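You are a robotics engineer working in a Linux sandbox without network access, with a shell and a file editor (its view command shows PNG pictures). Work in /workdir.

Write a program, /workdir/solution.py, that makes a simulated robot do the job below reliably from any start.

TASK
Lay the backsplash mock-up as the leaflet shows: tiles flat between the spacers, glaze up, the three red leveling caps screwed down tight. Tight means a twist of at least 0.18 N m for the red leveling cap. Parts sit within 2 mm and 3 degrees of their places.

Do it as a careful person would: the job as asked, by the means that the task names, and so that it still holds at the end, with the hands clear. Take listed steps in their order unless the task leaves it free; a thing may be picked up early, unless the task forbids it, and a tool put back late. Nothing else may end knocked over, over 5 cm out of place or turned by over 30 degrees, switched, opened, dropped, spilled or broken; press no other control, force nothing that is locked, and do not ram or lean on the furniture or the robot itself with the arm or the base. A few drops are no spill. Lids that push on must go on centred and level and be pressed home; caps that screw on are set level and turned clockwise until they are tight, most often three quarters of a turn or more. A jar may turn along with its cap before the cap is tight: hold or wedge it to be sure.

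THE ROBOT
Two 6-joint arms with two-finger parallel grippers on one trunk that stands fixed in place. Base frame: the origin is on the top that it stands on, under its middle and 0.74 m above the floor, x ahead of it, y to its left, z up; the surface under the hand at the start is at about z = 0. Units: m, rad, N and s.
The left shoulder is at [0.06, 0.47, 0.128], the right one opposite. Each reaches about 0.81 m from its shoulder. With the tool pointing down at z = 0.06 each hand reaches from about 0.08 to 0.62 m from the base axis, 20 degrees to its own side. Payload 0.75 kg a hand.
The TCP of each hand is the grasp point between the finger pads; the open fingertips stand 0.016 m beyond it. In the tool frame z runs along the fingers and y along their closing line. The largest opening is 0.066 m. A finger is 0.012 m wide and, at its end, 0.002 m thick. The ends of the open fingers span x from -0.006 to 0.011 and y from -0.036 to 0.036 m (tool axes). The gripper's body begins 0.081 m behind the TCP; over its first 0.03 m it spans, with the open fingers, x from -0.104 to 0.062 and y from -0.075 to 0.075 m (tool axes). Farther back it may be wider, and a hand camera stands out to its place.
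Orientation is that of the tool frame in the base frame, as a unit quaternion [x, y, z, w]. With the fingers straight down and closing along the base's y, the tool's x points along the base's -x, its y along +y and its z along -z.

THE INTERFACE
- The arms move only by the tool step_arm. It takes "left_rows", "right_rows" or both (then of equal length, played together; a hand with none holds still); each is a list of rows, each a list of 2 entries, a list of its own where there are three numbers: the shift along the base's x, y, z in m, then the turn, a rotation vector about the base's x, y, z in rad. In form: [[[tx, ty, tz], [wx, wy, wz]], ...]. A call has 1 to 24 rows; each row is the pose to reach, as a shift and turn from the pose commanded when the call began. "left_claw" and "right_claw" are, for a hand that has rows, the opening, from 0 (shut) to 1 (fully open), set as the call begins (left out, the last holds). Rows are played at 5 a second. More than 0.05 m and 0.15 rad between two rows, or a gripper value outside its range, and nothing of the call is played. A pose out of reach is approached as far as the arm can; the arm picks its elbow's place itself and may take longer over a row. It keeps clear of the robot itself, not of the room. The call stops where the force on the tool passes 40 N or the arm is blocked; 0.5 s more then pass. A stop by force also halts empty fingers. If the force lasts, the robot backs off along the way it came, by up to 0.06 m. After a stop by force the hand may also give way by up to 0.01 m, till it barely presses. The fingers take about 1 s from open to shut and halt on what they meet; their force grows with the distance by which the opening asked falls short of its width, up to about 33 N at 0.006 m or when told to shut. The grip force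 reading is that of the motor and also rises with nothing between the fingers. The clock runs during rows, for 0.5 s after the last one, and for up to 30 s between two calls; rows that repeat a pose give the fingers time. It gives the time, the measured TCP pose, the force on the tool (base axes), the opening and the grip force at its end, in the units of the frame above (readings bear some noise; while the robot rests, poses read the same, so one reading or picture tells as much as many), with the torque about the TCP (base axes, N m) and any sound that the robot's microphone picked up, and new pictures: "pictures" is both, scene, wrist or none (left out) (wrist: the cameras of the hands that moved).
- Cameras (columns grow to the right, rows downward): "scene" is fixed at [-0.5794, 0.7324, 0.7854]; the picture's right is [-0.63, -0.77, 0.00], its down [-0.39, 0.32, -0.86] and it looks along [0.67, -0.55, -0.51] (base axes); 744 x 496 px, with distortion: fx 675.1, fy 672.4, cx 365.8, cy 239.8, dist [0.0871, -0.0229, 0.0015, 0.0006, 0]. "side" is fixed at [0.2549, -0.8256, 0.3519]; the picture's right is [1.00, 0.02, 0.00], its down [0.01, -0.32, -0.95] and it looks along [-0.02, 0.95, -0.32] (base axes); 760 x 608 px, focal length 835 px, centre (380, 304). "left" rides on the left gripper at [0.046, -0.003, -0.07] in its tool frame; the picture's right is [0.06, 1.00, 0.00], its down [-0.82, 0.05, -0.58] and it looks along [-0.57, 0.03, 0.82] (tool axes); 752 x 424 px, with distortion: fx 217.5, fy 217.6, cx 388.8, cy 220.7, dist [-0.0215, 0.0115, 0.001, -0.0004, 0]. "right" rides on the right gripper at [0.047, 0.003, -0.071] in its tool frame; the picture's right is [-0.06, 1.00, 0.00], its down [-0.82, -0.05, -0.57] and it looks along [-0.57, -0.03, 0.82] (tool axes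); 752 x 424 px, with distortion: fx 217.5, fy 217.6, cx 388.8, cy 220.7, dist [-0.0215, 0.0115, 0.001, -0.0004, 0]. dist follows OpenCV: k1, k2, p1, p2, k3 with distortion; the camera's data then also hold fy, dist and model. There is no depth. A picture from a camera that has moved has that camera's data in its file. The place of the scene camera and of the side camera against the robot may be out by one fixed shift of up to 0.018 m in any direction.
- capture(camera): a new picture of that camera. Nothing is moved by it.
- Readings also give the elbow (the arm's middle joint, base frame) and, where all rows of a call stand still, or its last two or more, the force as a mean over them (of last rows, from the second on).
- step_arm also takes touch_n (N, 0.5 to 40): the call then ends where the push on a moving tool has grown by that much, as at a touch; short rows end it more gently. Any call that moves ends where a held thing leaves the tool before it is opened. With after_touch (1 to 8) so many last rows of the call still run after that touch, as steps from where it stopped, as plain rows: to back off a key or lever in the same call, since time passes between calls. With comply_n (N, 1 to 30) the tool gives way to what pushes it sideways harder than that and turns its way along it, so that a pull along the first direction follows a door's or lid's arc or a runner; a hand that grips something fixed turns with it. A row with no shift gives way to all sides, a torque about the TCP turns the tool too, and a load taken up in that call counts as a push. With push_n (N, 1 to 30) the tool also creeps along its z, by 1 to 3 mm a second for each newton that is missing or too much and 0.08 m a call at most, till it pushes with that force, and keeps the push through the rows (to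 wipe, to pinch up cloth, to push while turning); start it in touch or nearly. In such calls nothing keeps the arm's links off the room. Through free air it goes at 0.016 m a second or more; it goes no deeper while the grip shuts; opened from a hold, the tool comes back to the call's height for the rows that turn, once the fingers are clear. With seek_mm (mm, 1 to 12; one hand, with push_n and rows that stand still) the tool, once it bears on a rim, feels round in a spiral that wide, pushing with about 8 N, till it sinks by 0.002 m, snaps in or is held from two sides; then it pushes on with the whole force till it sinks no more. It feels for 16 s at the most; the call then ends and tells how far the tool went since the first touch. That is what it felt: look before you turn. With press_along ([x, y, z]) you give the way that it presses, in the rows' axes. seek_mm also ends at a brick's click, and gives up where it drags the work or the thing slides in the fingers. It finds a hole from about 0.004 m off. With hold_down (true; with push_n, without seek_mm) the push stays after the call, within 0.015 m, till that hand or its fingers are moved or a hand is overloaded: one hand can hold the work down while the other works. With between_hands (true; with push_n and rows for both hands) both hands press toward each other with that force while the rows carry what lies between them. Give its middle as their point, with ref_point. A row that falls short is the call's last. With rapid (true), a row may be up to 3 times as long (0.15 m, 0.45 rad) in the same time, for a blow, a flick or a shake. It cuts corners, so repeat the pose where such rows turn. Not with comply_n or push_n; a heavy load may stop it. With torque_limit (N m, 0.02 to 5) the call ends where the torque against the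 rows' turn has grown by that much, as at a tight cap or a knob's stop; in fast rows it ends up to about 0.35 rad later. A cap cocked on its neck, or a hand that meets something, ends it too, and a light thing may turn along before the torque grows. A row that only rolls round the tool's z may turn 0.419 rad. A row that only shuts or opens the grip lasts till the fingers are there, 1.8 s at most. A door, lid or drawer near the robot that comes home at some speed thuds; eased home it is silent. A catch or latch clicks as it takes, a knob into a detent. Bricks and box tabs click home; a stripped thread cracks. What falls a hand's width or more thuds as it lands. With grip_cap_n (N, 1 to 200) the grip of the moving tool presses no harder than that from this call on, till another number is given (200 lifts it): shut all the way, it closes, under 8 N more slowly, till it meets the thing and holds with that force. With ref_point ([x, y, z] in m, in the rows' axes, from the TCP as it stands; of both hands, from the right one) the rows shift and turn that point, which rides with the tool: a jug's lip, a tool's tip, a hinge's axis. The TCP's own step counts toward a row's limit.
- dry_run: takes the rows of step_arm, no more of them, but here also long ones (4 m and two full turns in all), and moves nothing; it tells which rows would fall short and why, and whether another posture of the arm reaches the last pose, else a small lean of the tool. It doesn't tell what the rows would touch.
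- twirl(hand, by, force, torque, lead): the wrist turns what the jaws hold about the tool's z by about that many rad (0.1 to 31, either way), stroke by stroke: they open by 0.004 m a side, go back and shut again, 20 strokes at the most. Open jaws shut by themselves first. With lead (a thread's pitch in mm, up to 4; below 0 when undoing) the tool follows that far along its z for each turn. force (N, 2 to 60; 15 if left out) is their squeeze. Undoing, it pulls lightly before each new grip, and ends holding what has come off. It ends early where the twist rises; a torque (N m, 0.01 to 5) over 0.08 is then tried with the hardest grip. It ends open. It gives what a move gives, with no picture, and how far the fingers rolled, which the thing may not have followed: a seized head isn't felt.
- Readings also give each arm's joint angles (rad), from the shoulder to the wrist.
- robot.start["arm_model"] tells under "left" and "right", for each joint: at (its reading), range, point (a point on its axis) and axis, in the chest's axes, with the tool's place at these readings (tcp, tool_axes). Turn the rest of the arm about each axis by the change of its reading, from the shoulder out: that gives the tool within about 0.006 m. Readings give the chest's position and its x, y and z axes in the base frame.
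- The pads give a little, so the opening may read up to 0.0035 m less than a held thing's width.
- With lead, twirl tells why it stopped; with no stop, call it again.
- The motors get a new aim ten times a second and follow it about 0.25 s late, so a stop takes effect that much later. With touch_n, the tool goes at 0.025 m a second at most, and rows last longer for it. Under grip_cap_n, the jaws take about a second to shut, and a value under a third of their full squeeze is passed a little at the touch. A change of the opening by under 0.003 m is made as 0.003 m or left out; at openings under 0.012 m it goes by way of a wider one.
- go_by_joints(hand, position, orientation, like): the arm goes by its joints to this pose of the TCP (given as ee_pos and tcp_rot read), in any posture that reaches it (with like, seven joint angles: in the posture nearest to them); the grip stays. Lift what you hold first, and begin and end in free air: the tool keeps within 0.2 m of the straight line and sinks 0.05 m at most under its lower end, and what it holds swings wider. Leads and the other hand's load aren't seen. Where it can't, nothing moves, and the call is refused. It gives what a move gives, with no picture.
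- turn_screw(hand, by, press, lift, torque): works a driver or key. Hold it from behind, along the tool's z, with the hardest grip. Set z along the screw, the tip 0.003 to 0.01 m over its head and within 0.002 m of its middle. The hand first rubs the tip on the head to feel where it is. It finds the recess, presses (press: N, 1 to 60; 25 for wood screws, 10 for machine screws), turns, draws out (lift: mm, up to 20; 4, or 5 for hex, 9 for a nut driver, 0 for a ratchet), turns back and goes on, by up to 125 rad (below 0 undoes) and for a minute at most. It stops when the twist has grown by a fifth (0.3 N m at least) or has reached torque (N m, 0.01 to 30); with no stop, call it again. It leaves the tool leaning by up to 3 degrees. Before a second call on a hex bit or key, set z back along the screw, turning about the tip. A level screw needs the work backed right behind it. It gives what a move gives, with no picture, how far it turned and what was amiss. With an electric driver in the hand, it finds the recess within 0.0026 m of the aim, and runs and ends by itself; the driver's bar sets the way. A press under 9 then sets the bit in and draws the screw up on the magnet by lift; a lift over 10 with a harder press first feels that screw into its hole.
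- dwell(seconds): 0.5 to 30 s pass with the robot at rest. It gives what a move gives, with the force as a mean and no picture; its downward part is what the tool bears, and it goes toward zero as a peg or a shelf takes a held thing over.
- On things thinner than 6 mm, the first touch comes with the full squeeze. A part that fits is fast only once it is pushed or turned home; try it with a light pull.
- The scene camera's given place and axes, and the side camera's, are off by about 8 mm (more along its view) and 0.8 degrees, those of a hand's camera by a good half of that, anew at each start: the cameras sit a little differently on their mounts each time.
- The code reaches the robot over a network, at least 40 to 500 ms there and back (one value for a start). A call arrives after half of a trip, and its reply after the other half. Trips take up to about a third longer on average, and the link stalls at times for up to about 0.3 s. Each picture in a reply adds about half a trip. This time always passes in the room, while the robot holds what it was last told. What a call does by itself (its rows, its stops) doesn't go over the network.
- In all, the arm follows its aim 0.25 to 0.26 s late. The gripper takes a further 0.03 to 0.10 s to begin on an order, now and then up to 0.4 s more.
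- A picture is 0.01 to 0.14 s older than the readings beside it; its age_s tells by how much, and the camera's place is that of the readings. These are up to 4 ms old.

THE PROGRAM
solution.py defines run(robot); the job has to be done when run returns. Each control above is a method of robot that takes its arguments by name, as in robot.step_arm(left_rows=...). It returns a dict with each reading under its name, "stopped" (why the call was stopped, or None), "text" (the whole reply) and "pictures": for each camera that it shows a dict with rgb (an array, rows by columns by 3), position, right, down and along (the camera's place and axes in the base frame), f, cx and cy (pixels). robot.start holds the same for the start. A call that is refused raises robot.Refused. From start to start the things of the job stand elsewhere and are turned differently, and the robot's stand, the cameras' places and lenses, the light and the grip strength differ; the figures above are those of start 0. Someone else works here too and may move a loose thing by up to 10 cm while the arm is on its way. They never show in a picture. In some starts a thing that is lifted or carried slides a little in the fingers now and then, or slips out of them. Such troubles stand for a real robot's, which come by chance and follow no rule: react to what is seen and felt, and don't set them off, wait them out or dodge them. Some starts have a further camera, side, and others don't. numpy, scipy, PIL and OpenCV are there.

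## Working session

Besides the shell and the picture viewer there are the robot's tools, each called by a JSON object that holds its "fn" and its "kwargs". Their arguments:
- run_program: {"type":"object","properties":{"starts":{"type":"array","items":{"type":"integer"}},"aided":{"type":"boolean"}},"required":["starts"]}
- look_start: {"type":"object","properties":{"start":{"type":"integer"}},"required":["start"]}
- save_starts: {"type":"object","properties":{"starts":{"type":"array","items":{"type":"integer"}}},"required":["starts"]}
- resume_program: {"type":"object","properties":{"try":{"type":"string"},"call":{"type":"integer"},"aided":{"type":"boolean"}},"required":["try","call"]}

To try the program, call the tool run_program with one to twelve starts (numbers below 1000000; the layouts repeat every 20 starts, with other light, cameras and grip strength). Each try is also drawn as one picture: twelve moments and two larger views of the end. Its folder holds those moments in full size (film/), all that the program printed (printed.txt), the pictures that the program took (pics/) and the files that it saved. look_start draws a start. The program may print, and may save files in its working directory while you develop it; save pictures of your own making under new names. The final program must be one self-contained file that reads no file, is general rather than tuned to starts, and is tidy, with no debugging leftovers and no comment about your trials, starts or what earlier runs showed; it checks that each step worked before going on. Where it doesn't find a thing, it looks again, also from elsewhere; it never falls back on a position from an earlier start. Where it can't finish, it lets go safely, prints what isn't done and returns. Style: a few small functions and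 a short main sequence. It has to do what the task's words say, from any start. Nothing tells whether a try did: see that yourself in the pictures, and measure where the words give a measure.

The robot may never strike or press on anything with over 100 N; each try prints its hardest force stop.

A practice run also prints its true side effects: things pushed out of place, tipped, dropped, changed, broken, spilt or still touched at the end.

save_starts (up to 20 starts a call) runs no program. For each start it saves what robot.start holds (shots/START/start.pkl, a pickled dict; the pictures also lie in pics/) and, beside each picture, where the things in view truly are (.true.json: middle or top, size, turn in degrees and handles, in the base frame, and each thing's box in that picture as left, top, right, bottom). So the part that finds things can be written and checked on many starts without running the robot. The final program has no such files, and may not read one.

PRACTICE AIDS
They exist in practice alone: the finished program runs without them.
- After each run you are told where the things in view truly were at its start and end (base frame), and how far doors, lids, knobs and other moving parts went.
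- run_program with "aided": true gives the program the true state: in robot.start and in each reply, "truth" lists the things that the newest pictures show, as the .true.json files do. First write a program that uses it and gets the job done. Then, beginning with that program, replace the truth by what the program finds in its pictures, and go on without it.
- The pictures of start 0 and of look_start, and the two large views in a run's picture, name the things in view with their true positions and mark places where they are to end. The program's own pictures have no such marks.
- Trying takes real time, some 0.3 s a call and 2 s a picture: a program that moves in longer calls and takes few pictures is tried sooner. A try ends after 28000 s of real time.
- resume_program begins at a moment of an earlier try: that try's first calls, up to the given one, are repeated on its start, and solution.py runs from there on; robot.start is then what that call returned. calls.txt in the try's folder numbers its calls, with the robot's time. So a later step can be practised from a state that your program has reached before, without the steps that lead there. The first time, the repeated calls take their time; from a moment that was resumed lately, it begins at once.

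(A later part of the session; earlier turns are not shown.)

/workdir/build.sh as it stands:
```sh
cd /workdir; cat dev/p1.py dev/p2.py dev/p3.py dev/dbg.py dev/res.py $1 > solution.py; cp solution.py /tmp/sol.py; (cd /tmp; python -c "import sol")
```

{"fn": "run_program", "kwargs": {"starts": [100,101,102,103,104,105,106,107,108,109,110,111]}}

```text
start 100: the program ran to its end; ended at 1065 s after 671 calls; force stops 0; side effects: none; picture: runs/030_start100/film.png
truly, at the start (base frame, m): tile backer board middle [0.29, 0.007, 0.032], turned -94.0 degrees; white field tile middle [0.226, 0.373, 0.021], turned -92.0 degrees; white field tile middle [0.222, 0.241, 0.021], turned -92.0 degrees; white field tile middle [0.303, 0.238, 0.021], turned -92.0 degrees; white field tile middle [0.39, 0.367, 0.021], turned -92.0 degrees; green accent tile middle [0.308, 0.37, 0.021], turned -92.0 degrees; green half tile middle [0.337, -0.251, 0.021], turned 140.0 degrees; green half tile middle [0.341, -0.326, 0.021], turned -96.0 degrees; red leveling cap middle [0.269, -0.203, 0.026], turned -96.0 degrees; red leveling cap middle [0.261, -0.274, 0.026], turned -96.0 degrees; red leveling cap middle [0.253, -0.346, 0.026], turned -96.0 degrees; black accent tile middle [0.385, 0.235, 0.021], turned -92.0 degrees; wide tile carrier middle [0.306, 0.304, 0.008], turned -92.0 degrees; small tile carrier middle [0.306, -0.279, 0.008], turned -96.0 degrees; tile leaflet middle [0.56, -0.038, 0.133], turned -86.0 degrees; orange crew t-shirt middle [0.507, -0.418, 0.044], its own corners (two of the hem, then the upper outer ends) [[0.413, -0.425, 0.003], [0.517, -0.399, 0.002], [0.426, -0.546, 0.012], [0.438, -0.358, 0.001]], the middle of its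 top edge [0.617, -0.449, 0.005], 12% lying open
truly, at the end (base frame, m): tile backer board middle [0.29, 0.006, 0.032], turned -94.0 degrees; white field tile middle [0.241, -0.041, 0.035], turned -94.0 degrees; white field tile middle [0.349, 0.054, 0.035], turned -94.0 degrees; white field tile middle [0.342, -0.048, 0.035], turned -94.0 degrees; white field tile middle [0.247, 0.06, 0.035], turned -94.0 degrees; green accent tile middle [0.295, 0.006, 0.035], turned -94.0 degrees; green half tile middle [0.3, 0.082, 0.035], turned 87.0 degrees; green half tile middle [0.289, -0.07, 0.035], turned -94.0 degrees; red leveling cap middle [0.273, 0.059, 0.056], turned 48.0 degrees; red leveling cap middle [0.32, 0.004, 0.056], turned 53.0 degrees; red leveling cap middle [0.266, -0.043, 0.056], turned 86.0 degrees; wide tile carrier middle [0.306, 0.304, 0.008], turned -92.0 degrees; black accent tile middle [0.385, 0.235, 0.021], turned -92.0 degrees; small tile carrier middle [0.306, -0.278, 0.008], turned -96.0 degrees; orange crew t-shirt middle [0.507, -0.418, 0.044], its own corners (two of the hem, then the upper outer ends) [[0.413, -0.425, 0.003], [0.517, -0.399, 0.002], [0.426, -0.546, 0.012], [0.438, -0.358, 0.001]], the middle of its top edge [0.617, -0.449, 0.005], 12% lying open; tile leaflet middle [0.56, -0.038, 0.133], turned -86.0 degrees

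start 101: the program ran to its end; ended at 1262 s after 650 calls; force stops 0; side effects: none; picture: runs/030_start101/film.png
truly, at the start (base frame, m): tile backer board middle [0.329, 0.011, 0.032], turned -93.0 degrees; white field tile middle [0.268, 0.366, 0.021], turned -90.0 degrees; white field tile middle [0.268, 0.234, 0.021], turned -90.0 degrees; white field tile middle [0.35, 0.234, 0.021], turned -90.0 degrees; white field tile middle [0.432, 0.366, 0.021], turned -90.0 degrees; green accent tile middle [0.35, 0.366, 0.021], turned -90.0 degrees; green half tile middle [0.374, -0.253, 0.021], turned -97.0 degrees; green half tile middle [0.364, -0.339, 0.021], turned -97.0 degrees; red leveling cap middle [0.293, -0.215, 0.026], turned -97.0 degrees; red leveling cap middle [0.284, -0.286, 0.026], turned -97.0 degrees; red leveling cap middle [0.276, -0.357, 0.026], turned -97.0 degrees; black accent tile middle [0.432, 0.234, 0.021], turned -90.0 degrees; small tile carrier middle [0.329, -0.291, 0.008], turned -97.0 degrees; tile leaflet middle [0.583, 0.024, 0.133], turned -90.0 degrees; wide tile carrier middle [0.35, 0.3, 0.008], turned -90.0 degrees; orange crew t-shirt middle [0.557, -0.418, 0.044], its own corners (two of the hem, then the upper outer ends) [[0.463, -0.425, 0.003], [0.567, -0.399, 0.002], [0.476, -0.546, 0.012], [0.488, -0.358, 0.001]], the middle of its top edge [0.667, -0.449, 0.005], 12% lying open
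truly, at the end (base frame, m): tile backer board middle [0.327, 0.013, 0.032], turned -92.0 degrees; white field tile middle [0.284, 0.065, 0.035], turned -92.0 degrees; white field tile middle [0.386, 0.061, 0.035], turned -92.0 degrees; white field tile middle [0.381, -0.041, 0.035], turned -92.0 degrees; white field tile middle [0.279, -0.036, 0.035], turned -93.0 degrees; green accent tile middle [0.332, 0.013, 0.035], turned -93.0 degrees; green half tile middle [0.336, 0.089, 0.035], turned 178.0 degrees; green half tile middle [0.329, -0.064, 0.035], turned 178.0 degrees; red leveling cap middle [0.309, 0.065, 0.056], turned 113.0 degrees; red leveling cap middle [0.358, 0.011, 0.056], turned 116.0 degrees; red leveling cap middle [0.304, -0.037, 0.056], turned 74.0 degrees; wide tile carrier middle [0.35, 0.3, 0.008], turned -90.0 degrees; small tile carrier middle [0.329, -0.291, 0.008], turned -97.0 degrees; black accent tile middle [0.432, 0.234, 0.021], turned -90.0 degrees; orange crew t-shirt middle [0.557, -0.418, 0.044], its own corners (two of the hem, then the upper outer ends) [[0.463, -0.425, 0.003], [0.567, -0.399, 0.002], [0.476, -0.546, 0.012], [0.488, -0.358, 0.001]], the middle of its top edge [0.667, -0.449, 0.005], 12% lying open; tile leaflet middle [0.583, 0.024, 0.133], turned -90.0 degrees

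start 102: the program ran to its end; ended at 1130 s after 676 calls; force stops 0; side effects: none; picture: runs/030_start102/film.png
truly, at the start (base frame, m): tile backer board middle [0.317, -0.005, 0.032], turned 176.0 degrees; white field tile middle [0.277, 0.362, 0.021], turned -91.0 degrees; white field tile middle [0.275, 0.23, 0.021], turned -91.0 degrees; white field tile middle [0.357, 0.229, 0.021], turned -91.0 degrees; white field tile middle [0.441, 0.361, 0.021], turned -91.0 degrees; green accent tile middle [0.359, 0.361, 0.021], turned -91.0 degrees; green half tile middle [0.376, -0.229, 0.021], turned -86.0 degrees; green half tile middle [0.382, -0.315, 0.021], turned -86.0 degrees; red leveling cap middle [0.289, -0.206, 0.026], turned -86.0 degrees; red leveling cap middle [0.294, -0.278, 0.026], turned -86.0 degrees; red leveling cap middle [0.28, -0.364, 0.026], turned 78.0 degrees; small tile carrier middle [0.339, -0.275, 0.008], turned -86.0 degrees; black accent tile middle [0.439, 0.229, 0.021], turned -91.0 degrees; tile leaflet middle [0.609, 0.056, 0.133], turned -88.0 degrees; wide tile carrier middle [0.358, 0.295, 0.008], turned -91.0 degrees; orange crew t-shirt middle [0.557, -0.418, 0.044], its own corners (two of the hem, then the upper outer ends) [[0.463, -0.425, 0.003], [0.567, -0.399, 0.002], [0.476, -0.546, 0.012], [0.488, -0.358, 0.001]], the middle of its top edge [0.667, -0.449, 0.005], 12% lying open
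truly, at the end (base frame, m): tile backer board middle [0.315, -0.005, 0.032], turned 176.0 degrees; white field tile middle [0.267, 0.044, 0.035], turned -4.0 degrees; white field tile middle [0.362, -0.064, 0.035], turned -4.0 degrees; white field tile middle [0.261, -0.058, 0.035], turned -4.0 degrees; white field tile middle [0.369, 0.038, 0.035], turned -4.0 degrees; green accent tile middle [0.315, -0.01, 0.035], turned -4.0 degrees; green half tile middle [0.391, -0.015, 0.035], turned 86.0 degrees; green half tile middle [0.239, -0.005, 0.035], turned -94.0 degrees; red leveling cap middle [0.367, 0.012, 0.056], turned 86.0 degrees; red leveling cap middle [0.265, 0.019, 0.056], turned 95.0 degrees; red leveling cap middle [0.313, -0.035, 0.056], turned -107.0 degrees; wide tile carrier middle [0.358, 0.295, 0.008], turned -90.0 degrees; small tile carrier middle [0.339, -0.275, 0.008], turned -86.0 degrees; black accent tile middle [0.439, 0.229, 0.021], turned -90.0 degrees; orange crew t-shirt middle [0.557, -0.418, 0.044], its own corners (two of the hem, then the upper outer ends) [[0.463, -0.425, 0.003], [0.567, -0.399, 0.002], [0.476, -0.546, 0.012], [0.488, -0.358, 0.001]], the middle of its top edge [0.667, -0.449, 0.005], 12% lying open; tile leaflet middle [0.609, 0.056, 0.133], turned -88.0 degrees

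start 103: the program ran to its end; ended at 1190 s after 668 calls; force stops 0; side effects: none; picture: runs/030_start103/film.png
truly, at the start (base frame, m): tile backer board middle [0.352, 0.003, 0.032], turned -83.0 degrees; white field tile middle [0.268, 0.366, 0.021], turned -90.0 degrees; white field tile middle [0.268, 0.234, 0.021], turned -90.0 degrees; white field tile middle [0.35, 0.234, 0.021], turned -90.0 degrees; white field tile middle [0.432, 0.366, 0.021], turned -90.0 degrees; green accent tile middle [0.35, 0.366, 0.021], turned -90.0 degrees; green half tile middle [0.349, -0.238, 0.021], turned 118.0 degrees; green half tile middle [0.385, -0.331, 0.021], turned -79.0 degrees; red leveling cap middle [0.278, -0.235, 0.026], turned -79.0 degrees; red leveling cap middle [0.293, -0.305, 0.026], turned -79.0 degrees; red leveling cap middle [0.324, -0.361, 0.026], turned -15.0 degrees; small tile carrier middle [0.337, -0.296, 0.008], turned -79.0 degrees; black accent tile middle [0.432, 0.234, 0.021], turned -90.0 degrees; orange crew t-shirt middle [0.557, -0.418, 0.044], its own corners (two of the hem, then the upper outer ends) [[0.463, -0.425, 0.003], [0.567, -0.399, 0.002], [0.476, -0.546, 0.012], [0.488, -0.358, 0.001]], the middle of its top edge [0.667, -0.449, 0.005], 12% lying open; wide tile carrier middle [0.35, 0.3, 0.008], turned -90.0 degrees; tile leaflet middle [0.605, -0.019, 0.133], turned -91.0 degrees
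truly, at the end (base frame, m): tile backer board middle [0.349, 0.0, 0.032], turned -84.0 degrees; white field tile middle [0.309, -0.056, 0.035], turned -84.0 degrees; white field tile middle [0.4, 0.056, 0.035], turned -84.0 degrees; white field tile middle [0.41, -0.045, 0.035], turned -84.0 degrees; white field tile middle [0.298, 0.045, 0.035], turned -83.0 degrees; green accent tile middle [0.354, 0.0, 0.035], turned -84.0 degrees; green half tile middle [0.346, 0.076, 0.035], turned 6.0 degrees; green half tile middle [0.363, -0.076, 0.035], turned 6.0 degrees; red leveling cap middle [0.323, 0.048, 0.056], turned 70.0 degrees; red leveling cap middle [0.38, 0.003, 0.056], turned 76.0 degrees; red leveling cap middle [0.335, -0.053, 0.056], turned 157.0 degrees; wide tile carrier middle [0.35, 0.3, 0.008], turned -90.0 degrees; small tile carrier middle [0.338, -0.296, 0.008], turned -79.0 degrees; black accent tile middle [0.432, 0.234, 0.021], turned -90.0 degrees; orange crew t-shirt middle [0.557, -0.418, 0.044], its own corners (two of the hem, then the upper outer ends) [[0.463, -0.425, 0.003], [0.567, -0.399, 0.002], [0.476, -0.546, 0.012], [0.488, -0.358, 0.001]], the middle of its top edge [0.667, -0.449, 0.005], 12% lying open; tile leaflet middle [0.605, -0.019, 0.133], turned -91.0 degrees

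start 104: the program ran to its end; ended at 1226 s after 757 calls; force stops 0; side effects: none; picture: runs/030_start104/film.png
truly, at the start (base frame, m): tile backer board middle [0.31, 0.003, 0.032], turned -89.0 degrees; white field tile middle [0.274, 0.369, 0.021], turned -88.0 degrees; white field tile middle [0.277, 0.237, 0.021], turned -88.0 degrees; white field tile middle [0.359, 0.239, 0.021], turned -88.0 degrees; white field tile middle [0.437, 0.373, 0.021], turned -88.0 degrees; green accent tile middle [0.355, 0.371, 0.021], turned -88.0 degrees; green half tile middle [0.4, -0.236, 0.021], turned -113.0 degrees; green half tile middle [0.38, -0.323, 0.021], turned -90.0 degrees; red leveling cap middle [0.277, -0.212, 0.026], turned -153.0 degrees; red leveling cap middle [0.302, -0.292, 0.026], turned -47.0 degrees; red leveling cap middle [0.295, -0.352, 0.026], turned -90.0 degrees; small tile carrier middle [0.34, -0.28, 0.008], turned -90.0 degrees; black accent tile middle [0.441, 0.241, 0.021], turned -88.0 degrees; wide tile carrier middle [0.357, 0.305, 0.008], turned -88.0 degrees; tile leaflet middle [0.601, 0.049, 0.133], turned -91.0 degrees; orange crew t-shirt middle [0.557, -0.418, 0.044], its own corners (two of the hem, then the upper outer ends) [[0.463, -0.425, 0.003], [0.567, -0.399, 0.002], [0.476, -0.546, 0.012], [0.488, -0.358, 0.001]], the middle of its top edge [0.667, -0.449, 0.005], 12% lying open
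truly, at the end (base frame, m): tile backer board middle [0.308, 0.005, 0.032], turned -90.0 degrees; white field tile middle [0.262, -0.046, 0.035], turned -90.0 degrees; white field tile middle [0.364, -0.046, 0.035], turned -90.0 degrees; white field tile middle [0.364, 0.056, 0.035], turned -90.0 degrees; white field tile middle [0.262, 0.056, 0.035], turned 90.0 degrees; green accent tile middle [0.313, 0.004, 0.035], turned -90.0 degrees; green half tile middle [0.313, 0.081, 0.035], turned 90.0 degrees; green half tile middle [0.314, -0.071, 0.035], turned 180.0 degrees; red leveling cap middle [0.287, 0.056, 0.056], turned -13.0 degrees; red leveling cap middle [0.339, 0.005, 0.056], turned 119.0 degrees; red leveling cap middle [0.288, -0.046, 0.056], turned 89.0 degrees; wide tile carrier middle [0.353, 0.304, 0.008], turned -88.0 degrees; small tile carrier middle [0.339, -0.28, 0.008], turned -90.0 degrees; black accent tile middle [0.437, 0.242, 0.021], turned -88.0 degrees; orange crew t-shirt middle [0.557, -0.418, 0.044], its own corners (two of the hem, then the upper outer ends) [[0.463, -0.425, 0.003], [0.567, -0.399, 0.002], [0.476, -0.546, 0.012], [0.488, -0.358, 0.001]], the middle of its top edge [0.667, -0.449, 0.005], 12% lying open; tile leaflet middle [0.601, 0.049, 0.133], turned -91.0 degrees

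start 105: the program ran to its end; ended at 1603 s after 945 calls; force stops 0; side effects: none; picture: runs/030_start105/film.png
truly, at the start (base frame, m): tile backer board middle [0.295, -0.005, 0.032], turned 169.0 degrees; white field tile middle [0.276, 0.366, 0.021], turned -90.0 degrees; white field tile middle [0.276, 0.234, 0.021], turned -90.0 degrees; white field tile middle [0.358, 0.234, 0.021], turned -90.0 degrees; white field tile middle [0.44, 0.367, 0.021], turned -90.0 degrees; green accent tile middle [0.358, 0.366, 0.021], turned -90.0 degrees; green half tile middle [0.352, -0.262, 0.021], turned -80.0 degrees; green half tile middle [0.376, -0.335, 0.021], turned -151.0 degrees; red leveling cap middle [0.263, -0.249, 0.026], turned -80.0 degrees; red leveling cap middle [0.286, -0.302, 0.026], turned 159.0 degrees; red leveling cap middle [0.289, -0.39, 0.026], turned -80.0 degrees; small tile carrier middle [0.32, -0.312, 0.008], turned -80.0 degrees; black accent tile middle [0.44, 0.235, 0.021], turned -90.0 degrees; tile leaflet middle [0.601, 0.023, 0.133], turned -88.0 degrees; wide tile carrier middle [0.358, 0.3, 0.008], turned -90.0 degrees; orange crew t-shirt middle [0.557, -0.418, 0.044], its own corners (two of the hem, then the upper outer ends) [[0.463, -0.425, 0.003], [0.567, -0.399, 0.002], [0.476, -0.546, 0.012], [0.488, -0.358, 0.001]], the middle of its top edge [0.667, -0.449, 0.005], 12% lying open
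truly, at the end (base frame, m): tile backer board middle [0.295, -0.005, 0.032], turned 169.0 degrees; white field tile middle [0.234, -0.05, 0.035], turned -11.0 degrees; white field tile middle [0.354, 0.03, 0.035], turned -11.0 degrees; white field tile middle [0.335, -0.07, 0.035], turned 169.0 degrees; white field tile middle [0.44, 0.367, 0.021], turned -90.0 degrees; green accent tile middle [0.294, -0.01, 0.035], turned -12.0 degrees; green half tile middle [0.37, -0.025, 0.035], turned -101.0 degrees; green half tile middle [0.219, 0.005, 0.035], turned 168.0 degrees; red leveling cap middle [0.263, -0.249, 0.026], turned -80.0 degrees; red leveling cap middle [0.286, -0.302, 0.026], turned 159.0 degrees; red leveling cap middle [0.289, -0.39, 0.026], turned -80.0 degrees; small tile carrier middle [0.32, -0.312, 0.008], turned -80.0 degrees; wide tile carrier middle [0.358, 0.3, 0.008], turned -90.0 degrees; black accent tile middle [0.441, 0.235, 0.021], turned -90.0 degrees; orange crew t-shirt middle [0.557, -0.418, 0.044], its own corners (two of the hem, then the upper outer ends) [[0.463, -0.425, 0.003], [0.567, -0.399, 0.002], [0.476, -0.546, 0.012], [0.488, -0.358, 0.001]], the middle of its top edge [0.667, -0.449, 0.005], 12% lying open; tile leaflet middle [0.601, 0.023, 0.133], turned -88.0 degrees
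Not done: white tile, white tile, leveling cap, leveling cap, leveling cap - the white tile does not settle between its spacers

start 106: the program ran to its end; ended at 1247 s after 756 calls; force stops 0; side effects: none; picture: runs/030_start106/film.png
truly, at the start (base frame, m): tile backer board middle [0.324, -0.01, 0.032], turned -91.0 degrees; white field tile middle [0.268, 0.366, 0.021], turned -90.0 degrees; white field tile middle [0.268, 0.234, 0.021], turned -90.0 degrees; white field tile middle [0.35, 0.234, 0.021], turned -90.0 degrees; white field tile middle [0.432, 0.366, 0.021], turned -90.0 degrees; green accent tile middle [0.35, 0.366, 0.021], turned -90.0 degrees; green half tile middle [0.368, -0.25, 0.021], turned -85.0 degrees; green half tile middle [0.376, -0.336, 0.021], turned -85.0 degrees; red leveling cap middle [0.288, -0.218, 0.026], turned -75.0 degrees; red leveling cap middle [0.287, -0.301, 0.026], turned -85.0 degrees; red leveling cap middle [0.283, -0.391, 0.026], turned -138.0 degrees; small tile carrier middle [0.332, -0.297, 0.008], turned -85.0 degrees; black accent tile middle [0.432, 0.234, 0.021], turned -90.0 degrees; tile leaflet middle [0.593, 0.007, 0.133], turned -88.0 degrees; wide tile carrier middle [0.35, 0.3, 0.008], turned -90.0 degrees; orange crew t-shirt middle [0.557, -0.418, 0.044], its own corners (two of the hem, then the upper outer ends) [[0.463, -0.425, 0.003], [0.567, -0.399, 0.002], [0.476, -0.546, 0.012], [0.488, -0.358, 0.001]], the middle of its top edge [0.667, -0.449, 0.005], 12% lying open
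truly, at the end (base frame, m): tile backer board middle [0.322, -0.013, 0.032], turned -92.0 degrees; white field tile middle [0.274, -0.062, 0.035], turned -92.0 degrees; white field tile middle [0.376, -0.066, 0.035], turned -92.0 degrees; white field tile middle [0.38, 0.036, 0.035], turned -92.0 degrees; white field tile middle [0.277, 0.04, 0.035], turned -92.0 degrees; green accent tile middle [0.327, -0.013, 0.035], turned -92.0 degrees; green half tile middle [0.33, 0.063, 0.035], turned 178.0 degrees; green half tile middle [0.324, -0.089, 0.035], turned 178.0 degrees; red leveling cap middle [0.303, 0.039, 0.056], turned 100.0 degrees; red leveling cap middle [0.352, -0.014, 0.056], turned 89.0 degrees; red leveling cap middle [0.299, -0.063, 0.056], turned 41.0 degrees; wide tile carrier middle [0.35, 0.3, 0.008], turned -90.0 degrees; small tile carrier middle [0.332, -0.297, 0.008], turned -85.0 degrees; black accent tile middle [0.432, 0.234, 0.021], turned -90.0 degrees; orange crew t-shirt middle [0.557, -0.418, 0.044], its own corners (two of the hem, then the upper outer ends) [[0.463, -0.425, 0.003], [0.567, -0.399, 0.002], [0.476, -0.546, 0.012], [0.488, -0.358, 0.001]], the middle of its top edge [0.667, -0.449, 0.005], 12% lying open; tile leaflet middle [0.593, 0.007, 0.133], turned -88.0 degrees

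start 107: the program ran to its end; ended at 978 s after 579 calls; force stops 0; side effects: none; picture: runs/030_start107/film.png
truly, at the start (base frame, m): tile backer board middle [0.298, -0.008, 0.032], turned 173.0 degrees; white field tile middle [0.271, 0.366, 0.021], turned -93.0 degrees; white field tile middle [0.264, 0.234, 0.021], turned -93.0 degrees; white field tile middle [0.346, 0.23, 0.021], turned -93.0 degrees; white field tile middle [0.435, 0.357, 0.021], turned -93.0 degrees; green accent tile middle [0.353, 0.362, 0.021], turned -93.0 degrees; green half tile middle [0.384, -0.225, 0.021], turned -81.0 degrees; green half tile middle [0.397, -0.31, 0.021], turned -81.0 degrees; red leveling cap middle [0.296, -0.21, 0.026], turned -81.0 degrees; red leveling cap middle [0.317, -0.265, 0.026], turned 4.0 degrees; red leveling cap middle [0.318, -0.352, 0.026], turned -81.0 degrees; small tile carrier middle [0.351, -0.274, 0.008], turned -81.0 degrees; black accent tile middle [0.428, 0.226, 0.021], turned -93.0 degrees; wide tile carrier middle [0.349, 0.296, 0.008], turned -93.0 degrees; tile leaflet middle [0.596, -0.025, 0.133], turned -88.0 degrees; orange crew t-shirt middle [0.557, -0.418, 0.044], its own corners (two of the hem, then the upper outer ends) [[0.463, -0.425, 0.003], [0.567, -0.399, 0.002], [0.476, -0.546, 0.012], [0.488, -0.358, 0.001]], the middle of its top edge [0.667, -0.449, 0.005], 12% lying open
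truly, at the end (base frame, m): tile backer board middle [0.297, -0.011, 0.032], turned 173.0 degrees; white field tile middle [0.252, 0.042, 0.035], turned -8.0 degrees; white field tile middle [0.239, -0.059, 0.035], turned -8.0 degrees; white field tile middle [0.34, -0.073, 0.035], turned -8.0 degrees; white field tile middle [0.353, 0.028, 0.035], turned -7.0 degrees; green accent tile middle [0.296, -0.016, 0.035], turned -7.0 degrees; green half tile middle [0.371, -0.026, 0.035], turned -97.0 degrees; green half tile middle [0.22, -0.006, 0.035], turned -98.0 degrees; red leveling cap middle [0.35, 0.003, 0.056], turned 61.0 degrees; red leveling cap middle [0.249, 0.016, 0.056], turned -172.0 degrees; red leveling cap middle [0.293, -0.041, 0.056], turned 93.0 degrees; wide tile carrier middle [0.349, 0.296, 0.008], turned -93.0 degrees; small tile carrier middle [0.351, -0.274, 0.008], turned -81.0 degrees; black accent tile middle [0.428, 0.226, 0.021], turned -93.0 degrees; orange crew t-shirt middle [0.557, -0.418, 0.044], its own corners (two of the hem, then the upper outer ends) [[0.463, -0.425, 0.003], [0.567, -0.399, 0.002], [0.476, -0.546, 0.012], [0.488, -0.358, 0.001]], the middle of its top edge [0.667, -0.449, 0.005], 12% lying open; tile leaflet middle [0.596, -0.025, 0.133], turned -88.0 degrees

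start 108: the program ran to its end; ended at 1292 s after 720 calls; force stops 0; side effects: none; picture: runs/030_start108/film.png
truly, at the start (base frame, m): tile backer board middle [0.311, 0.004, 0.032], turned -168.0 degrees; white field tile middle [0.27, 0.364, 0.021], turned -87.0 degrees; white field tile middle [0.277, 0.232, 0.021], turned -87.0 degrees; white field tile middle [0.359, 0.237, 0.021], turned -87.0 degrees; white field tile middle [0.433, 0.374, 0.021], turned -87.0 degrees; green accent tile middle [0.351, 0.369, 0.021], turned -87.0 degrees; green half tile middle [0.379, -0.231, 0.021], turned -105.0 degrees; green half tile middle [0.376, -0.321, 0.021], turned -81.0 degrees; red leveling cap middle [0.274, -0.22, 0.026], turned -81.0 degrees; red leveling cap middle [0.285, -0.292, 0.026], turned -81.0 degrees; red leveling cap middle [0.297, -0.363, 0.026], turned -81.0 degrees; small tile carrier middle [0.33, -0.285, 0.008], turned -81.0 degrees; black accent tile middle [0.441, 0.242, 0.021], turned -87.0 degrees; wide tile carrier middle [0.355, 0.303, 0.008], turned -87.0 degrees; tile leaflet middle [0.605, -0.016, 0.133], turned -88.0 degrees; orange crew t-shirt middle [0.557, -0.418, 0.044], its own corners (two of the hem, then the upper outer ends) [[0.463, -0.425, 0.003], [0.567, -0.399, 0.002], [0.476, -0.546, 0.012], [0.488, -0.358, 0.001]], the middle of its top edge [0.667, -0.449, 0.005], 12% lying open
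truly, at the end (base frame, m): tile backer board middle [0.309, 0.003, 0.032], turned -167.0 degrees; white field tile middle [0.348, 0.06, 0.035], turned 13.0 degrees; white field tile middle [0.371, -0.039, 0.035], turned 14.0 degrees; white field tile middle [0.272, -0.063, 0.035], turned 13.0 degrees; white field tile middle [0.249, 0.036, 0.035], turned -167.0 degrees; green accent tile middle [0.31, -0.002, 0.035], turned 13.0 degrees; green half tile middle [0.384, 0.016, 0.035], turned 14.0 degrees; green half tile middle [0.236, -0.02, 0.035], turned -77.0 degrees; red leveling cap middle [0.353, 0.035, 0.056], turned 130.0 degrees; red leveling cap middle [0.254, 0.011, 0.056], turned 107.0 degrees; red leveling cap middle [0.316, -0.026, 0.056], turned 99.0 degrees; wide tile carrier middle [0.355, 0.303, 0.008], turned -87.0 degrees; small tile carrier middle [0.33, -0.285, 0.008], turned -81.0 degrees; black accent tile middle [0.441, 0.242, 0.021], turned -87.0 degrees; orange crew t-shirt middle [0.557, -0.418, 0.044], its own corners (two of the hem, then the upper outer ends) [[0.463, -0.425, 0.003], [0.567, -0.399, 0.002], [0.476, -0.546, 0.012], [0.488, -0.358, 0.001]], the middle of its top edge [0.667, -0.449, 0.005], 12% lying open; tile leaflet middle [0.605, -0.016, 0.133], turned -88.0 degrees

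start 109: the program ran to its end; ended at 1115 s after 705 calls; force stops 0; side effects: none; picture: runs/030_start109/film.png
truly, at the start (base frame, m): tile backer board middle [0.325, 0.018, 0.032], turned -90.0 degrees; white field tile middle [0.282, 0.373, 0.021], turned -92.0 degrees; white field tile middle [0.276, 0.241, 0.021], turned -92.0 degrees; white field tile middle [0.358, 0.238, 0.021], turned -92.0 degrees; white field tile middle [0.446, 0.366, 0.021], turned -92.0 degrees; green accent tile middle [0.364, 0.37, 0.021], turned -92.0 degrees; green half tile middle [0.396, -0.229, 0.021], turned 136.0 degrees; green half tile middle [0.385, -0.33, 0.021], turned -88.0 degrees; red leveling cap middle [0.31, -0.208, 0.026], turned -86.0 degrees; red leveling cap middle [0.3, -0.271, 0.026], turned -113.0 degrees; red leveling cap middle [0.301, -0.362, 0.026], turned -88.0 degrees; black accent tile middle [0.44, 0.234, 0.021], turned -92.0 degrees; small tile carrier middle [0.344, -0.288, 0.008], turned -88.0 degrees; wide tile carrier middle [0.361, 0.304, 0.008], turned -92.0 degrees; tile leaflet middle [0.623, 0.041, 0.133], turned -90.0 degrees; orange crew t-shirt middle [0.557, -0.418, 0.044], its own corners (two of the hem, then the upper outer ends) [[0.463, -0.425, 0.003], [0.567, -0.399, 0.002], [0.476, -0.546, 0.012], [0.488, -0.358, 0.001]], the middle of its top edge [0.667, -0.449, 0.005], 12% lying open
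truly, at the end (base frame, m): tile backer board middle [0.322, 0.018, 0.032], turned -90.0 degrees; white field tile middle [0.276, 0.069, 0.035], turned -90.0 degrees; white field tile middle [0.378, 0.069, 0.035], turned -90.0 degrees; white field tile middle [0.377, -0.033, 0.035], turned -90.0 degrees; white field tile middle [0.275, -0.033, 0.035], turned -90.0 degrees; green accent tile middle [0.327, 0.018, 0.035], turned -90.0 degrees; green half tile middle [0.327, 0.095, 0.035], turned 0.0 degrees; green half tile middle [0.327, -0.058, 0.035], turned 179.0 degrees; red leveling cap middle [0.301, 0.069, 0.056], turned -10.0 degrees; red leveling cap middle [0.352, 0.018, 0.056], turned 94.0 degrees; red leveling cap middle [0.301, -0.033, 0.056], turned 88.0 degrees; wide tile carrier middle [0.361, 0.304, 0.008], turned -92.0 degrees; small tile carrier middle [0.344, -0.288, 0.008], turned -88.0 degrees; black accent tile middle [0.44, 0.234, 0.021], turned -92.0 degrees; orange crew t-shirt middle [0.557, -0.418, 0.044], its own corners (two of the hem, then the upper outer ends) [[0.463, -0.425, 0.003], [0.567, -0.399, 0.002], [0.476, -0.546, 0.012], [0.488, -0.358, 0.001]], the middle of its top edge [0.667, -0.449, 0.005], 12% lying open; tile leaflet middle [0.623, 0.041, 0.133], turned -90.0 degrees

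start 110: the program ran to its end; ended at 1094 s after 690 calls; force stops 0; side effects: none; picture: runs/030_start110/film.png
truly, at the start (base frame, m): tile backer board middle [0.334, 0.006, 0.032], turned 2.0 degrees; white field tile middle [0.268, 0.366, 0.021], turned -90.0 degrees; white field tile middle [0.268, 0.234, 0.021], turned -90.0 degrees; white field tile middle [0.35, 0.234, 0.021], turned -90.0 degrees; white field tile middle [0.432, 0.366, 0.021], turned -90.0 degrees; green accent tile middle [0.35, 0.366, 0.021], turned -90.0 degrees; green half tile middle [0.392, -0.232, 0.021], turned 15.0 degrees; green half tile middle [0.391, -0.307, 0.021], turned -81.0 degrees; red leveling cap middle [0.29, -0.206, 0.026], turned -81.0 degrees; red leveling cap middle [0.301, -0.277, 0.026], turned -81.0 degrees; red leveling cap middle [0.311, -0.348, 0.026], turned -81.0 degrees; black accent tile middle [0.432, 0.234, 0.021], turned -90.0 degrees; small tile carrier middle [0.345, -0.271, 0.008], turned -81.0 degrees; wide tile carrier middle [0.35, 0.3, 0.008], turned -90.0 degrees; tile leaflet middle [0.619, -0.003, 0.133], turned -89.0 degrees; orange crew t-shirt middle [0.557, -0.418, 0.044], its own corners (two of the hem, then the upper outer ends) [[0.463, -0.425, 0.003], [0.567, -0.399, 0.002], [0.476, -0.546, 0.012], [0.488, -0.358, 0.001]], the middle of its top edge [0.667, -0.449, 0.005], 12% lying open
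truly, at the end (base frame, m): tile backer board middle [0.331, 0.005, 0.032], turned 2.0 degrees; white field tile middle [0.281, -0.042, 0.035], turned 2.0 degrees; white field tile middle [0.38, 0.063, 0.035], turned 2.0 degrees; white field tile middle [0.277, 0.06, 0.035], turned 2.0 degrees; white field tile middle [0.383, -0.039, 0.035], turned 2.0 degrees; green accent tile middle [0.33, 0.01, 0.035], turned 2.0 degrees; green half tile middle [0.407, 0.013, 0.035], turned -178.0 degrees; green half tile middle [0.254, 0.008, 0.035], turned -88.0 degrees; red leveling cap middle [0.33, 0.036, 0.056], turned 97.0 degrees; red leveling cap middle [0.382, -0.013, 0.056], turned 83.0 degrees; red leveling cap middle [0.28, -0.017, 0.056], turned 89.0 degrees; wide tile carrier middle [0.35, 0.3, 0.008], turned -90.0 degrees; small tile carrier middle [0.347, -0.269, 0.008], turned -82.0 degrees; black accent tile middle [0.432, 0.234, 0.021], turned -90.0 degrees; orange crew t-shirt middle [0.557, -0.418, 0.044], its own corners (two of the hem, then the upper outer ends) [[0.463, -0.425, 0.003], [0.567, -0.399, 0.002], [0.476, -0.546, 0.012], [0.488, -0.358, 0.001]], the middle of its top edge [0.667, -0.449, 0.005], 12% lying open

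start 111: the program ran to its end; ended at 1288 s after 714 calls; force stops 0; side effects: none; picture: runs/030_start111/film.png
truly, at the start (base frame, m): tile backer board middle [0.292, 0.017, 0.032], turned -92.0 degrees; white field tile middle [0.268, 0.366, 0.021], turned -90.0 degrees; white field tile middle [0.268, 0.234, 0.021], turned -90.0 degrees; white field tile middle [0.35, 0.234, 0.021], turned -90.0 degrees; white field tile middle [0.432, 0.366, 0.021], turned -90.0 degrees; green accent tile middle [0.35, 0.366, 0.021], turned -90.0 degrees; green half tile middle [0.382, -0.267, 0.021], turned 82.0 degrees; green half tile middle [0.377, -0.334, 0.021], turned -91.0 degrees; red leveling cap middle [0.295, -0.218, 0.026], turned -91.0 degrees; red leveling cap middle [0.293, -0.29, 0.026], turned -91.0 degrees; red leveling cap middle [0.292, -0.362, 0.026], turned -91.0 degrees; black accent tile middle [0.432, 0.234, 0.021], turned -90.0 degrees; small tile carrier middle [0.338, -0.291, 0.008], turned -91.0 degrees; wide tile carrier middle [0.35, 0.3, 0.008], turned -90.0 degrees; tile leaflet middle [0.594, -0.005, 0.133], turned -94.0 degrees; orange crew t-shirt middle [0.557, -0.418, 0.044], its own corners (two of the hem, then the upper outer ends) [[0.463, -0.425, 0.003], [0.567, -0.399, 0.002], [0.476, -0.546, 0.012], [0.488, -0.358, 0.001]], the middle of its top edge [0.667, -0.449, 0.005], 12% lying open
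truly, at the end (base frame, m): tile backer board middle [0.291, 0.02, 0.032], turned -91.0 degrees; white field tile middle [0.246, 0.072, 0.035], turned -91.0 degrees; white field tile middle [0.346, -0.032, 0.035], turned -91.0 degrees; white field tile middle [0.349, 0.07, 0.035], turned -91.0 degrees; white field tile middle [0.244, -0.029, 0.035], turned -92.0 degrees; green accent tile middle [0.296, 0.02, 0.035], turned -91.0 degrees; green half tile middle [0.298, 0.097, 0.035], turned -1.0 degrees; green half tile middle [0.294, -0.056, 0.035], turned 179.0 degrees; red leveling cap middle [0.272, 0.072, 0.056], turned 80.0 degrees; red leveling cap middle [0.321, 0.02, 0.056], turned 112.0 degrees; red leveling cap middle [0.269, -0.03, 0.056], turned 93.0 degrees; wide tile carrier middle [0.35, 0.3, 0.008], turned -90.0 degrees; small tile carrier middle [0.338, -0.291, 0.008], turned -91.0 degrees; black accent tile middle [0.432, 0.234, 0.021], turned -90.0 degrees; orange crew t-shirt middle [0.557, -0.418, 0.044], its own corners (two of the hem, then the upper outer ends) [[0.463, -0.425, 0.003], [0.567, -0.399, 0.002], [0.476, -0.546, 0.012], [0.488, -0.358, 0.001]], the middle of its top edge [0.667, -0.449, 0.005], 12% lying open
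```

```bash
cd /workdir && cp solution.py final_030.py && sh build.sh && ls runs/030_start105 runs/030_start105/pics | head -20
```

```text
runs/030_start105:
calls.txt
film
film.png
pics
printed.txt
solution.py

runs/030_start105/pics:
000_left.json
000_left.png
000_right.json
000_right.png
000_scene.json
000_scene.png
000_side.json
000_side.png
003_right.json
003_right.png
005_right.json
```

{"fn": "run_program", "kwargs": {"starts": [105], "aided": true}}

```text
start 105: the program ran to its end; ended at 1557 s after 960 calls; force stops 0; side effects: none; picture: runs/031_start105/film.png
truly, at the start (base frame, m): tile backer board middle [0.295, -0.005, 0.032], turned 169.0 degrees; white field tile middle [0.276, 0.366, 0.021], turned -90.0 degrees; white field tile middle [0.276, 0.234, 0.021], turned -90.0 degrees; white field tile middle [0.358, 0.234, 0.021], turned -90.0 degrees; white field tile middle [0.44, 0.367, 0.021], turned -90.0 degrees; green accent tile middle [0.358, 0.366, 0.021], turned -90.0 degrees; green half tile middle [0.352, -0.262, 0.021], turned -80.0 degrees; green half tile middle [0.376, -0.335, 0.021], turned -151.0 degrees; red leveling cap middle [0.263, -0.249, 0.026], turned -80.0 degrees; red leveling cap middle [0.286, -0.302, 0.026], turned 159.0 degrees; red leveling cap middle [0.289, -0.39, 0.026], turned -80.0 degrees; small tile carrier middle [0.32, -0.312, 0.008], turned -80.0 degrees; black accent tile middle [0.44, 0.235, 0.021], turned -90.0 degrees; tile leaflet middle [0.601, 0.023, 0.133], turned -88.0 degrees; wide tile carrier middle [0.358, 0.3, 0.008], turned -90.0 degrees; orange crew t-shirt middle [0.557, -0.418, 0.044], its own corners (two of the hem, then the upper outer ends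) [[0.463, -0.425, 0.003], [0.567, -0.399, 0.002], [0.476, -0.546, 0.012], [0.488, -0.358, 0.001]], the middle of its top edge [0.667, -0.449, 0.005], 12% lying open
truly, at the end (base frame, m): tile backer board middle [0.295, -0.005, 0.032], turned 169.0 degrees; white field tile middle [0.276, 0.366, 0.021], turned -90.0 degrees; white field tile middle [0.234, -0.05, 0.035], turned -12.0 degrees; white field tile middle [0.354, 0.03, 0.035], turned -11.0 degrees; white field tile middle [0.335, -0.07, 0.035], turned -11.0 degrees; green accent tile middle [0.294, -0.01, 0.035], turned -11.0 degrees; green half tile middle [0.369, -0.025, 0.035], turned -101.0 degrees; green half tile middle [0.219, 0.004, 0.035], turned 169.0 degrees; red leveling cap middle [0.263, -0.249, 0.026], turned -80.0 degrees; red leveling cap middle [0.286, -0.302, 0.026], turned 159.0 degrees; red leveling cap middle [0.289, -0.39, 0.026], turned -80.0 degrees; small tile carrier middle [0.32, -0.312, 0.008], turned -80.0 degrees; wide tile carrier middle [0.358, 0.3, 0.008], turned -90.0 degrees; black accent tile middle [0.441, 0.235, 0.021], turned -90.0 degrees; orange crew t-shirt middle [0.557, -0.418, 0.044], its own corners (two of the hem, then the upper outer ends) [[0.463, -0.425, 0.003], [0.567, -0.399, 0.002], [0.476, -0.546, 0.012], [0.488, -0.358, 0.001]], the middle of its top edge [0.667, -0.449, 0.005], 12% lying open; tile leaflet middle [0.601, 0.023, 0.133], turned -88.0 degrees
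Not done: white tile, white tile, leveling cap, leveling cap, leveling cap - the white tile does not settle between its spacers
```

```bash
cd /workdir && python dev/sum.py 031 | cut -c1-200 | head -40
```

```text
031_start105 Wr.. W.... A. H.. H.. W.............................. twist push z -4.1..2.1 [1557] real 1294 cpu 96
     [260] W.. true [ 3.4 -0.3  3.0] free [ 5.3 -0.4  5.6  3.6 -1.1 -0.6] 0.82 tight [-0.0  0.3 -0.2] 0.44
     [288] W... true [0.3 0.1 0.0] free [ 1.4 -0.3  4.7  4.1 -2.4 -0.5] 0.83 tight [ 0.5  0.1 -0.0] 0.72
     [324] W.... true [0.3 0.1 0.0] free [ 1.3 -0.5  4.5  5.1 -2.5 -0.4] 0.74 tight [ 0.4 -0.1 -0.0] 0.68
     [380] A. true [0.0 0.3 0.0] free [-0.1  0.0  0.0  2.0 -0.9  0.1] 0.88 tight [0.6 0.2 0.2] 0.80
     [474] H.. true [0.0 0.8 0.0] free [-0.4  0.3  0.1  2.1 -2.8 -0.1] 0.92 tight [ 0.1  0.4 -0.0] 0.78
     [661] W.. true [-0.2  0.6  0.0] free [ 4.0  1.2  3.7 -7.1 -0.6  0.0] 0.71 tight [0.6 0.9 0.2] 0.52
     [700] W... true [-0.2  0.6  0.0] free [ 0.5  1.2  3.0 -8.9 -0.1 -0.0] 0.76 tight [0.3 0.8 0.2] 0.54
     [726] W.... true [-0.2  0.6  0.0] free [ 0.4  1.1  3.0 -7.1  0.8 -0.2] 0.79 tight [0.3 0.8 0.1] 0.61
     [755] W..... true [-0.2  0.6  0.0] free [ 0.4  1.1  3.1 -7.0  1.3 -0.3] 0.76 tight [0.4 0.7 0.2] 0.62
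     W..... [765] TROUBLE the white tile does not settle between its spacers
     [802] W...... true [-0.2  0.6  0.0] free [ 0.3  1.1  2.7 -8.6  0.2  0.0] 0.69 tight [0.1 0.6 0.3] 0.54
     [830] W....... true [-0.2  0.6  0.0] free [ 0.5  1.3  3.9 -7.0  1.1 -0.3] 0.73 tight [0.4 0.8 0.2] 0.54
     [857] W........ true [-0.2  0.6  0.0] free [ 0.3  1.2  2.9 -8.8  0.7 -0.1] 0.78 tight [0.3 0.7 0.2] 0.62
     [886] W......... true [-0.2  0.6  0.0] free [ 0.5  1.3  3.7 -8.1  0.9 -0.2] 0.73 tight [0.4 0.9 0.1] 0.54
     [911] W.......... true [-0.2  0.6  0.0] free [ 0.3  1.1  2.9 -7.0  0.6 -0.2] 0.77 tight [0.2 0.8 0.2] 0.61
     W.......... [926] TROUBLE the white tile does not settle between its spacers
     [962] W........... true [-0.2  0.6  0.0] free [ 0.2  1.1  2.4 -8.5  0.4 -0.1] 0.66 tight [0.1 0.7 0.2] 0.53
     [988] W............ true [-0.2  0.6  0.0] free [ 0.4  1.1  3.3 -8.0  0.5 -0.1] 0.75 tight [0.3 0.7 0.3] 0.55
     [1012] W............. true [-0.2  0.6  0.0] free [ 0.3  1.1  2.5 -9.9  0.2 -0.1] 0.65 tight [0.2 0.4 0.3] 0.41
     [1040] W.............. true [-0.2  0.6  0.0] free [ 0.4  1.0  2.7 -7.5  0.5 -0.1] 0.80 tight [0.3 0.7 0.2] 0.62
     [1066] W............... true [-0.2  0.6  0.0] free [ 0.4  1.1  3.2 -6.5  1.1 -0.2] 0.76 tight [0.3 0.7 0.2] 0.61
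     W............... [1080] TROUBLE the white tile does not settle between its spacers
     [1116] W................ true [-0.2  0.6  0.0] free [ 0.3  1.1  2.6 -7.4  0.1 -0.1] 0.71 tight [0.2 0.6 0.3] 0.46
     [1142] W................. true [-0.2  0.6  0.0] free [ 0.3  1.0  2.5 -7.8  0.9 -0.1] 0.69 tight [ 0.1  0.5 -0.1] 0.54
     [1169] W.................. true [-0.2  0.6  0.0] free [ 0.4  1.2  3.1 -8.7  0.7 -0.1] 0.78 tight [0.2 0.8 0.1] 0.59
     [1193] W................... true [-0.2  0.6  0.0] free [ 0.3  1.0  2.4 -8.2  0.4 -0.1] 0.67 tight [0.2 0.5 0.2] 0.48
     [1219] W.................... true [-0.2  0.6  0.0] free [ 0.4  1.1  2.9 -8.7  0.6 -0.1] 0.76 tight [0.4 0.7 0.3] 0.52
     W.................... [1232] TROUBLE the white tile does not settle between its spacers
     [1268] W..................... true [-0.2  0.6  0.0] free [ 0.2  1.1  2.6 -8.0  0.5 -0.1] 0.75 tight [0.2 0.7 0.2] 0.56
     [1292] W...................... true [-0.2  0.6  0.0] free [ 0.3  1.0  2.4 -8.0  0.5 -0.1] 0.71 tight [0.1 0.5 0.2] 0.53
     [1320] W....................... true [-0.2  0.6  0.0] free [ 0.4  1.1  2.8 -8.1  0.5 -0.2] 0.80 tight [0.3 0.8 0.1] 0.57
     [1348] W........................ true [-0.2  0.6  0.0] free [ 0.7  1.4  4.6 -5.0  0.7 -0.2] 0.71 tight [0.3 0.8 0.3] 0.49
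     [1374] W......................... true [-0.2  0.6  0.0] free [ 0.3  1.1  2.4 -9.7  0.6 -0.2] 0.69 tight [0.2 0.4 0.2] 0.40
     W......................... [1388] TROUBLE the white tile does not settle between its spacers
     [1424] W.......................... true [-0.2  0.6  0.0] free [ 0.2  1.0  2.2 -9.3  0.1 -0.1] 0.66 tight [0.1 0.5 0.4] 0.45
     [1451] W........................... true [-0.2  0.6  0.0] free [ 0.5  1.2  2.9 -8.4  1.3 -0.2] 0.73 tight [0.4 0.8 0.2] 0.49
     [1477] W............................ true [-0.2  0.6  0.0] free [ 0.6  1.3  3.8 -7.5  1.0 -0.3] 0.74 tight [0.3 0.8 0.1] 0.52
     [1502] W............................. true [-0.2  0.6  0.0] free [ 0.6  1.3  4.1 -7.8  1.1 -0.3] 0.72 tight [0.3 0.8 0.2] 0.49
     [1529] W.............................. true [-0.2  0.6  0.0] free [ 0.3  1.0  2.5 -8.3  0.7 -0.1] 0.74 tight [ 0.1  0.5 -0.1] 0.55
```

```bash
cd /workdir && ls && ls runs | tail -8 && wc -l dev/p1.py dev/p2.py dev/p3.py && cat dev/lg.py && cat build.sh && cat final.py
```

```text
build.sh
dev
final.py
final_030.py
pics
runs
shots
solution.py
start0
tab.py
tab.txt
030_start105
030_start106
030_start107
030_start108
030_start109
030_start110
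030_start111
031_start105
  399 dev/p1.py
  253 dev/p2.py
  634 dev/p3.py
 1286 total
import sys,pickle,importlib.util,cv2,numpy as np
src=open('/workdir/dev/p1.py').read()+open('/workdir/dev/p2.py').read()+open('/workdir/dev/p3.py').read()
exec(compile(src,'sol','exec'))
sys.path.insert(0,'/workdir/dev')
from mont import mont
np.set_printoptions(suppress=True, linewidth=200, precision=1, floatmode='fixed')
def say(*a): pass
def six(T): return np.r_[T[:3, 3], np.degrees(turn_of(T @ flat(yaw=-yaw_of(T))))[:2], np.degrees(yaw_of(T))]
KINDS={k.name:k for k in (WHITE,ACCENT,HALF,CAP)}
def load(run): return {e['n']:e for e in pickle.load(open('/workdir/runs/%s/log.pkl'%run,'rb'))}
def view_of(e):
    p=dict(e['pic']);p['rgb']=cv2.imdecode(p['rgb'],1);v=View(p,e['pose']@e['mount']);v.hide_fingers(e['mount'],e['opening']);v.raw=p['rgb'];return v
def zoom(v,centre,items=(),half=45,sc=7):
    c=v.pixels(moved(inv(v.camera),centre)).round().astype(int)
    im=cv2.copyMakeBorder(v.raw[:,:,::-1],200,200,200,200,0)[c[1]-half+200:c[1]+half+200,c[0]-half+200:c[0]+half+200]
    im=cv2.resize(im,None,fx=sc,fy=sc,interpolation=cv2.INTER_CUBIC)
    for pts,col in items:
        for u in v.pixels(moved(inv(v.camera),pts)):
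            cv2.circle(im,tuple(np.round(((u-c+half+.5)*sc-.5)*16).astype(int)),20,col,-1,cv2.LINE_AA,4)
    return im
def circle(T,r,z,n=40):
    a=np.arange(n)*2*np.pi/n;return moved(T,np.c_[r*np.cos(a),r*np.sin(a),z+0*a])
def things(e):
    t=e['truth'];return t['things'] if isinstance(t,dict) else t
cd /workdir; cat dev/p1.py dev/p2.py dev/p3.py dev/dbg.py dev/res.py $1 > solution.py; cp solution.py /tmp/sol.py; (cd /tmp; python -c "import sol")
import re
src=''.join(open('/workdir/dev/p%d.py'%i).read() for i in (1,2,3))
src=''.join(l for l in src.splitlines(True) if not re.match(r'\s*(say|truth_on_board)\(',l))
assert 'say(' not in src and 'six(' not in src and 'truth' not in src
compile(src,'solution.py','exec')
open('/workdir/solution.py','w').write(src)
print(len(src.splitlines()),'lines; longest',max(map(len,src.splitlines())))
```

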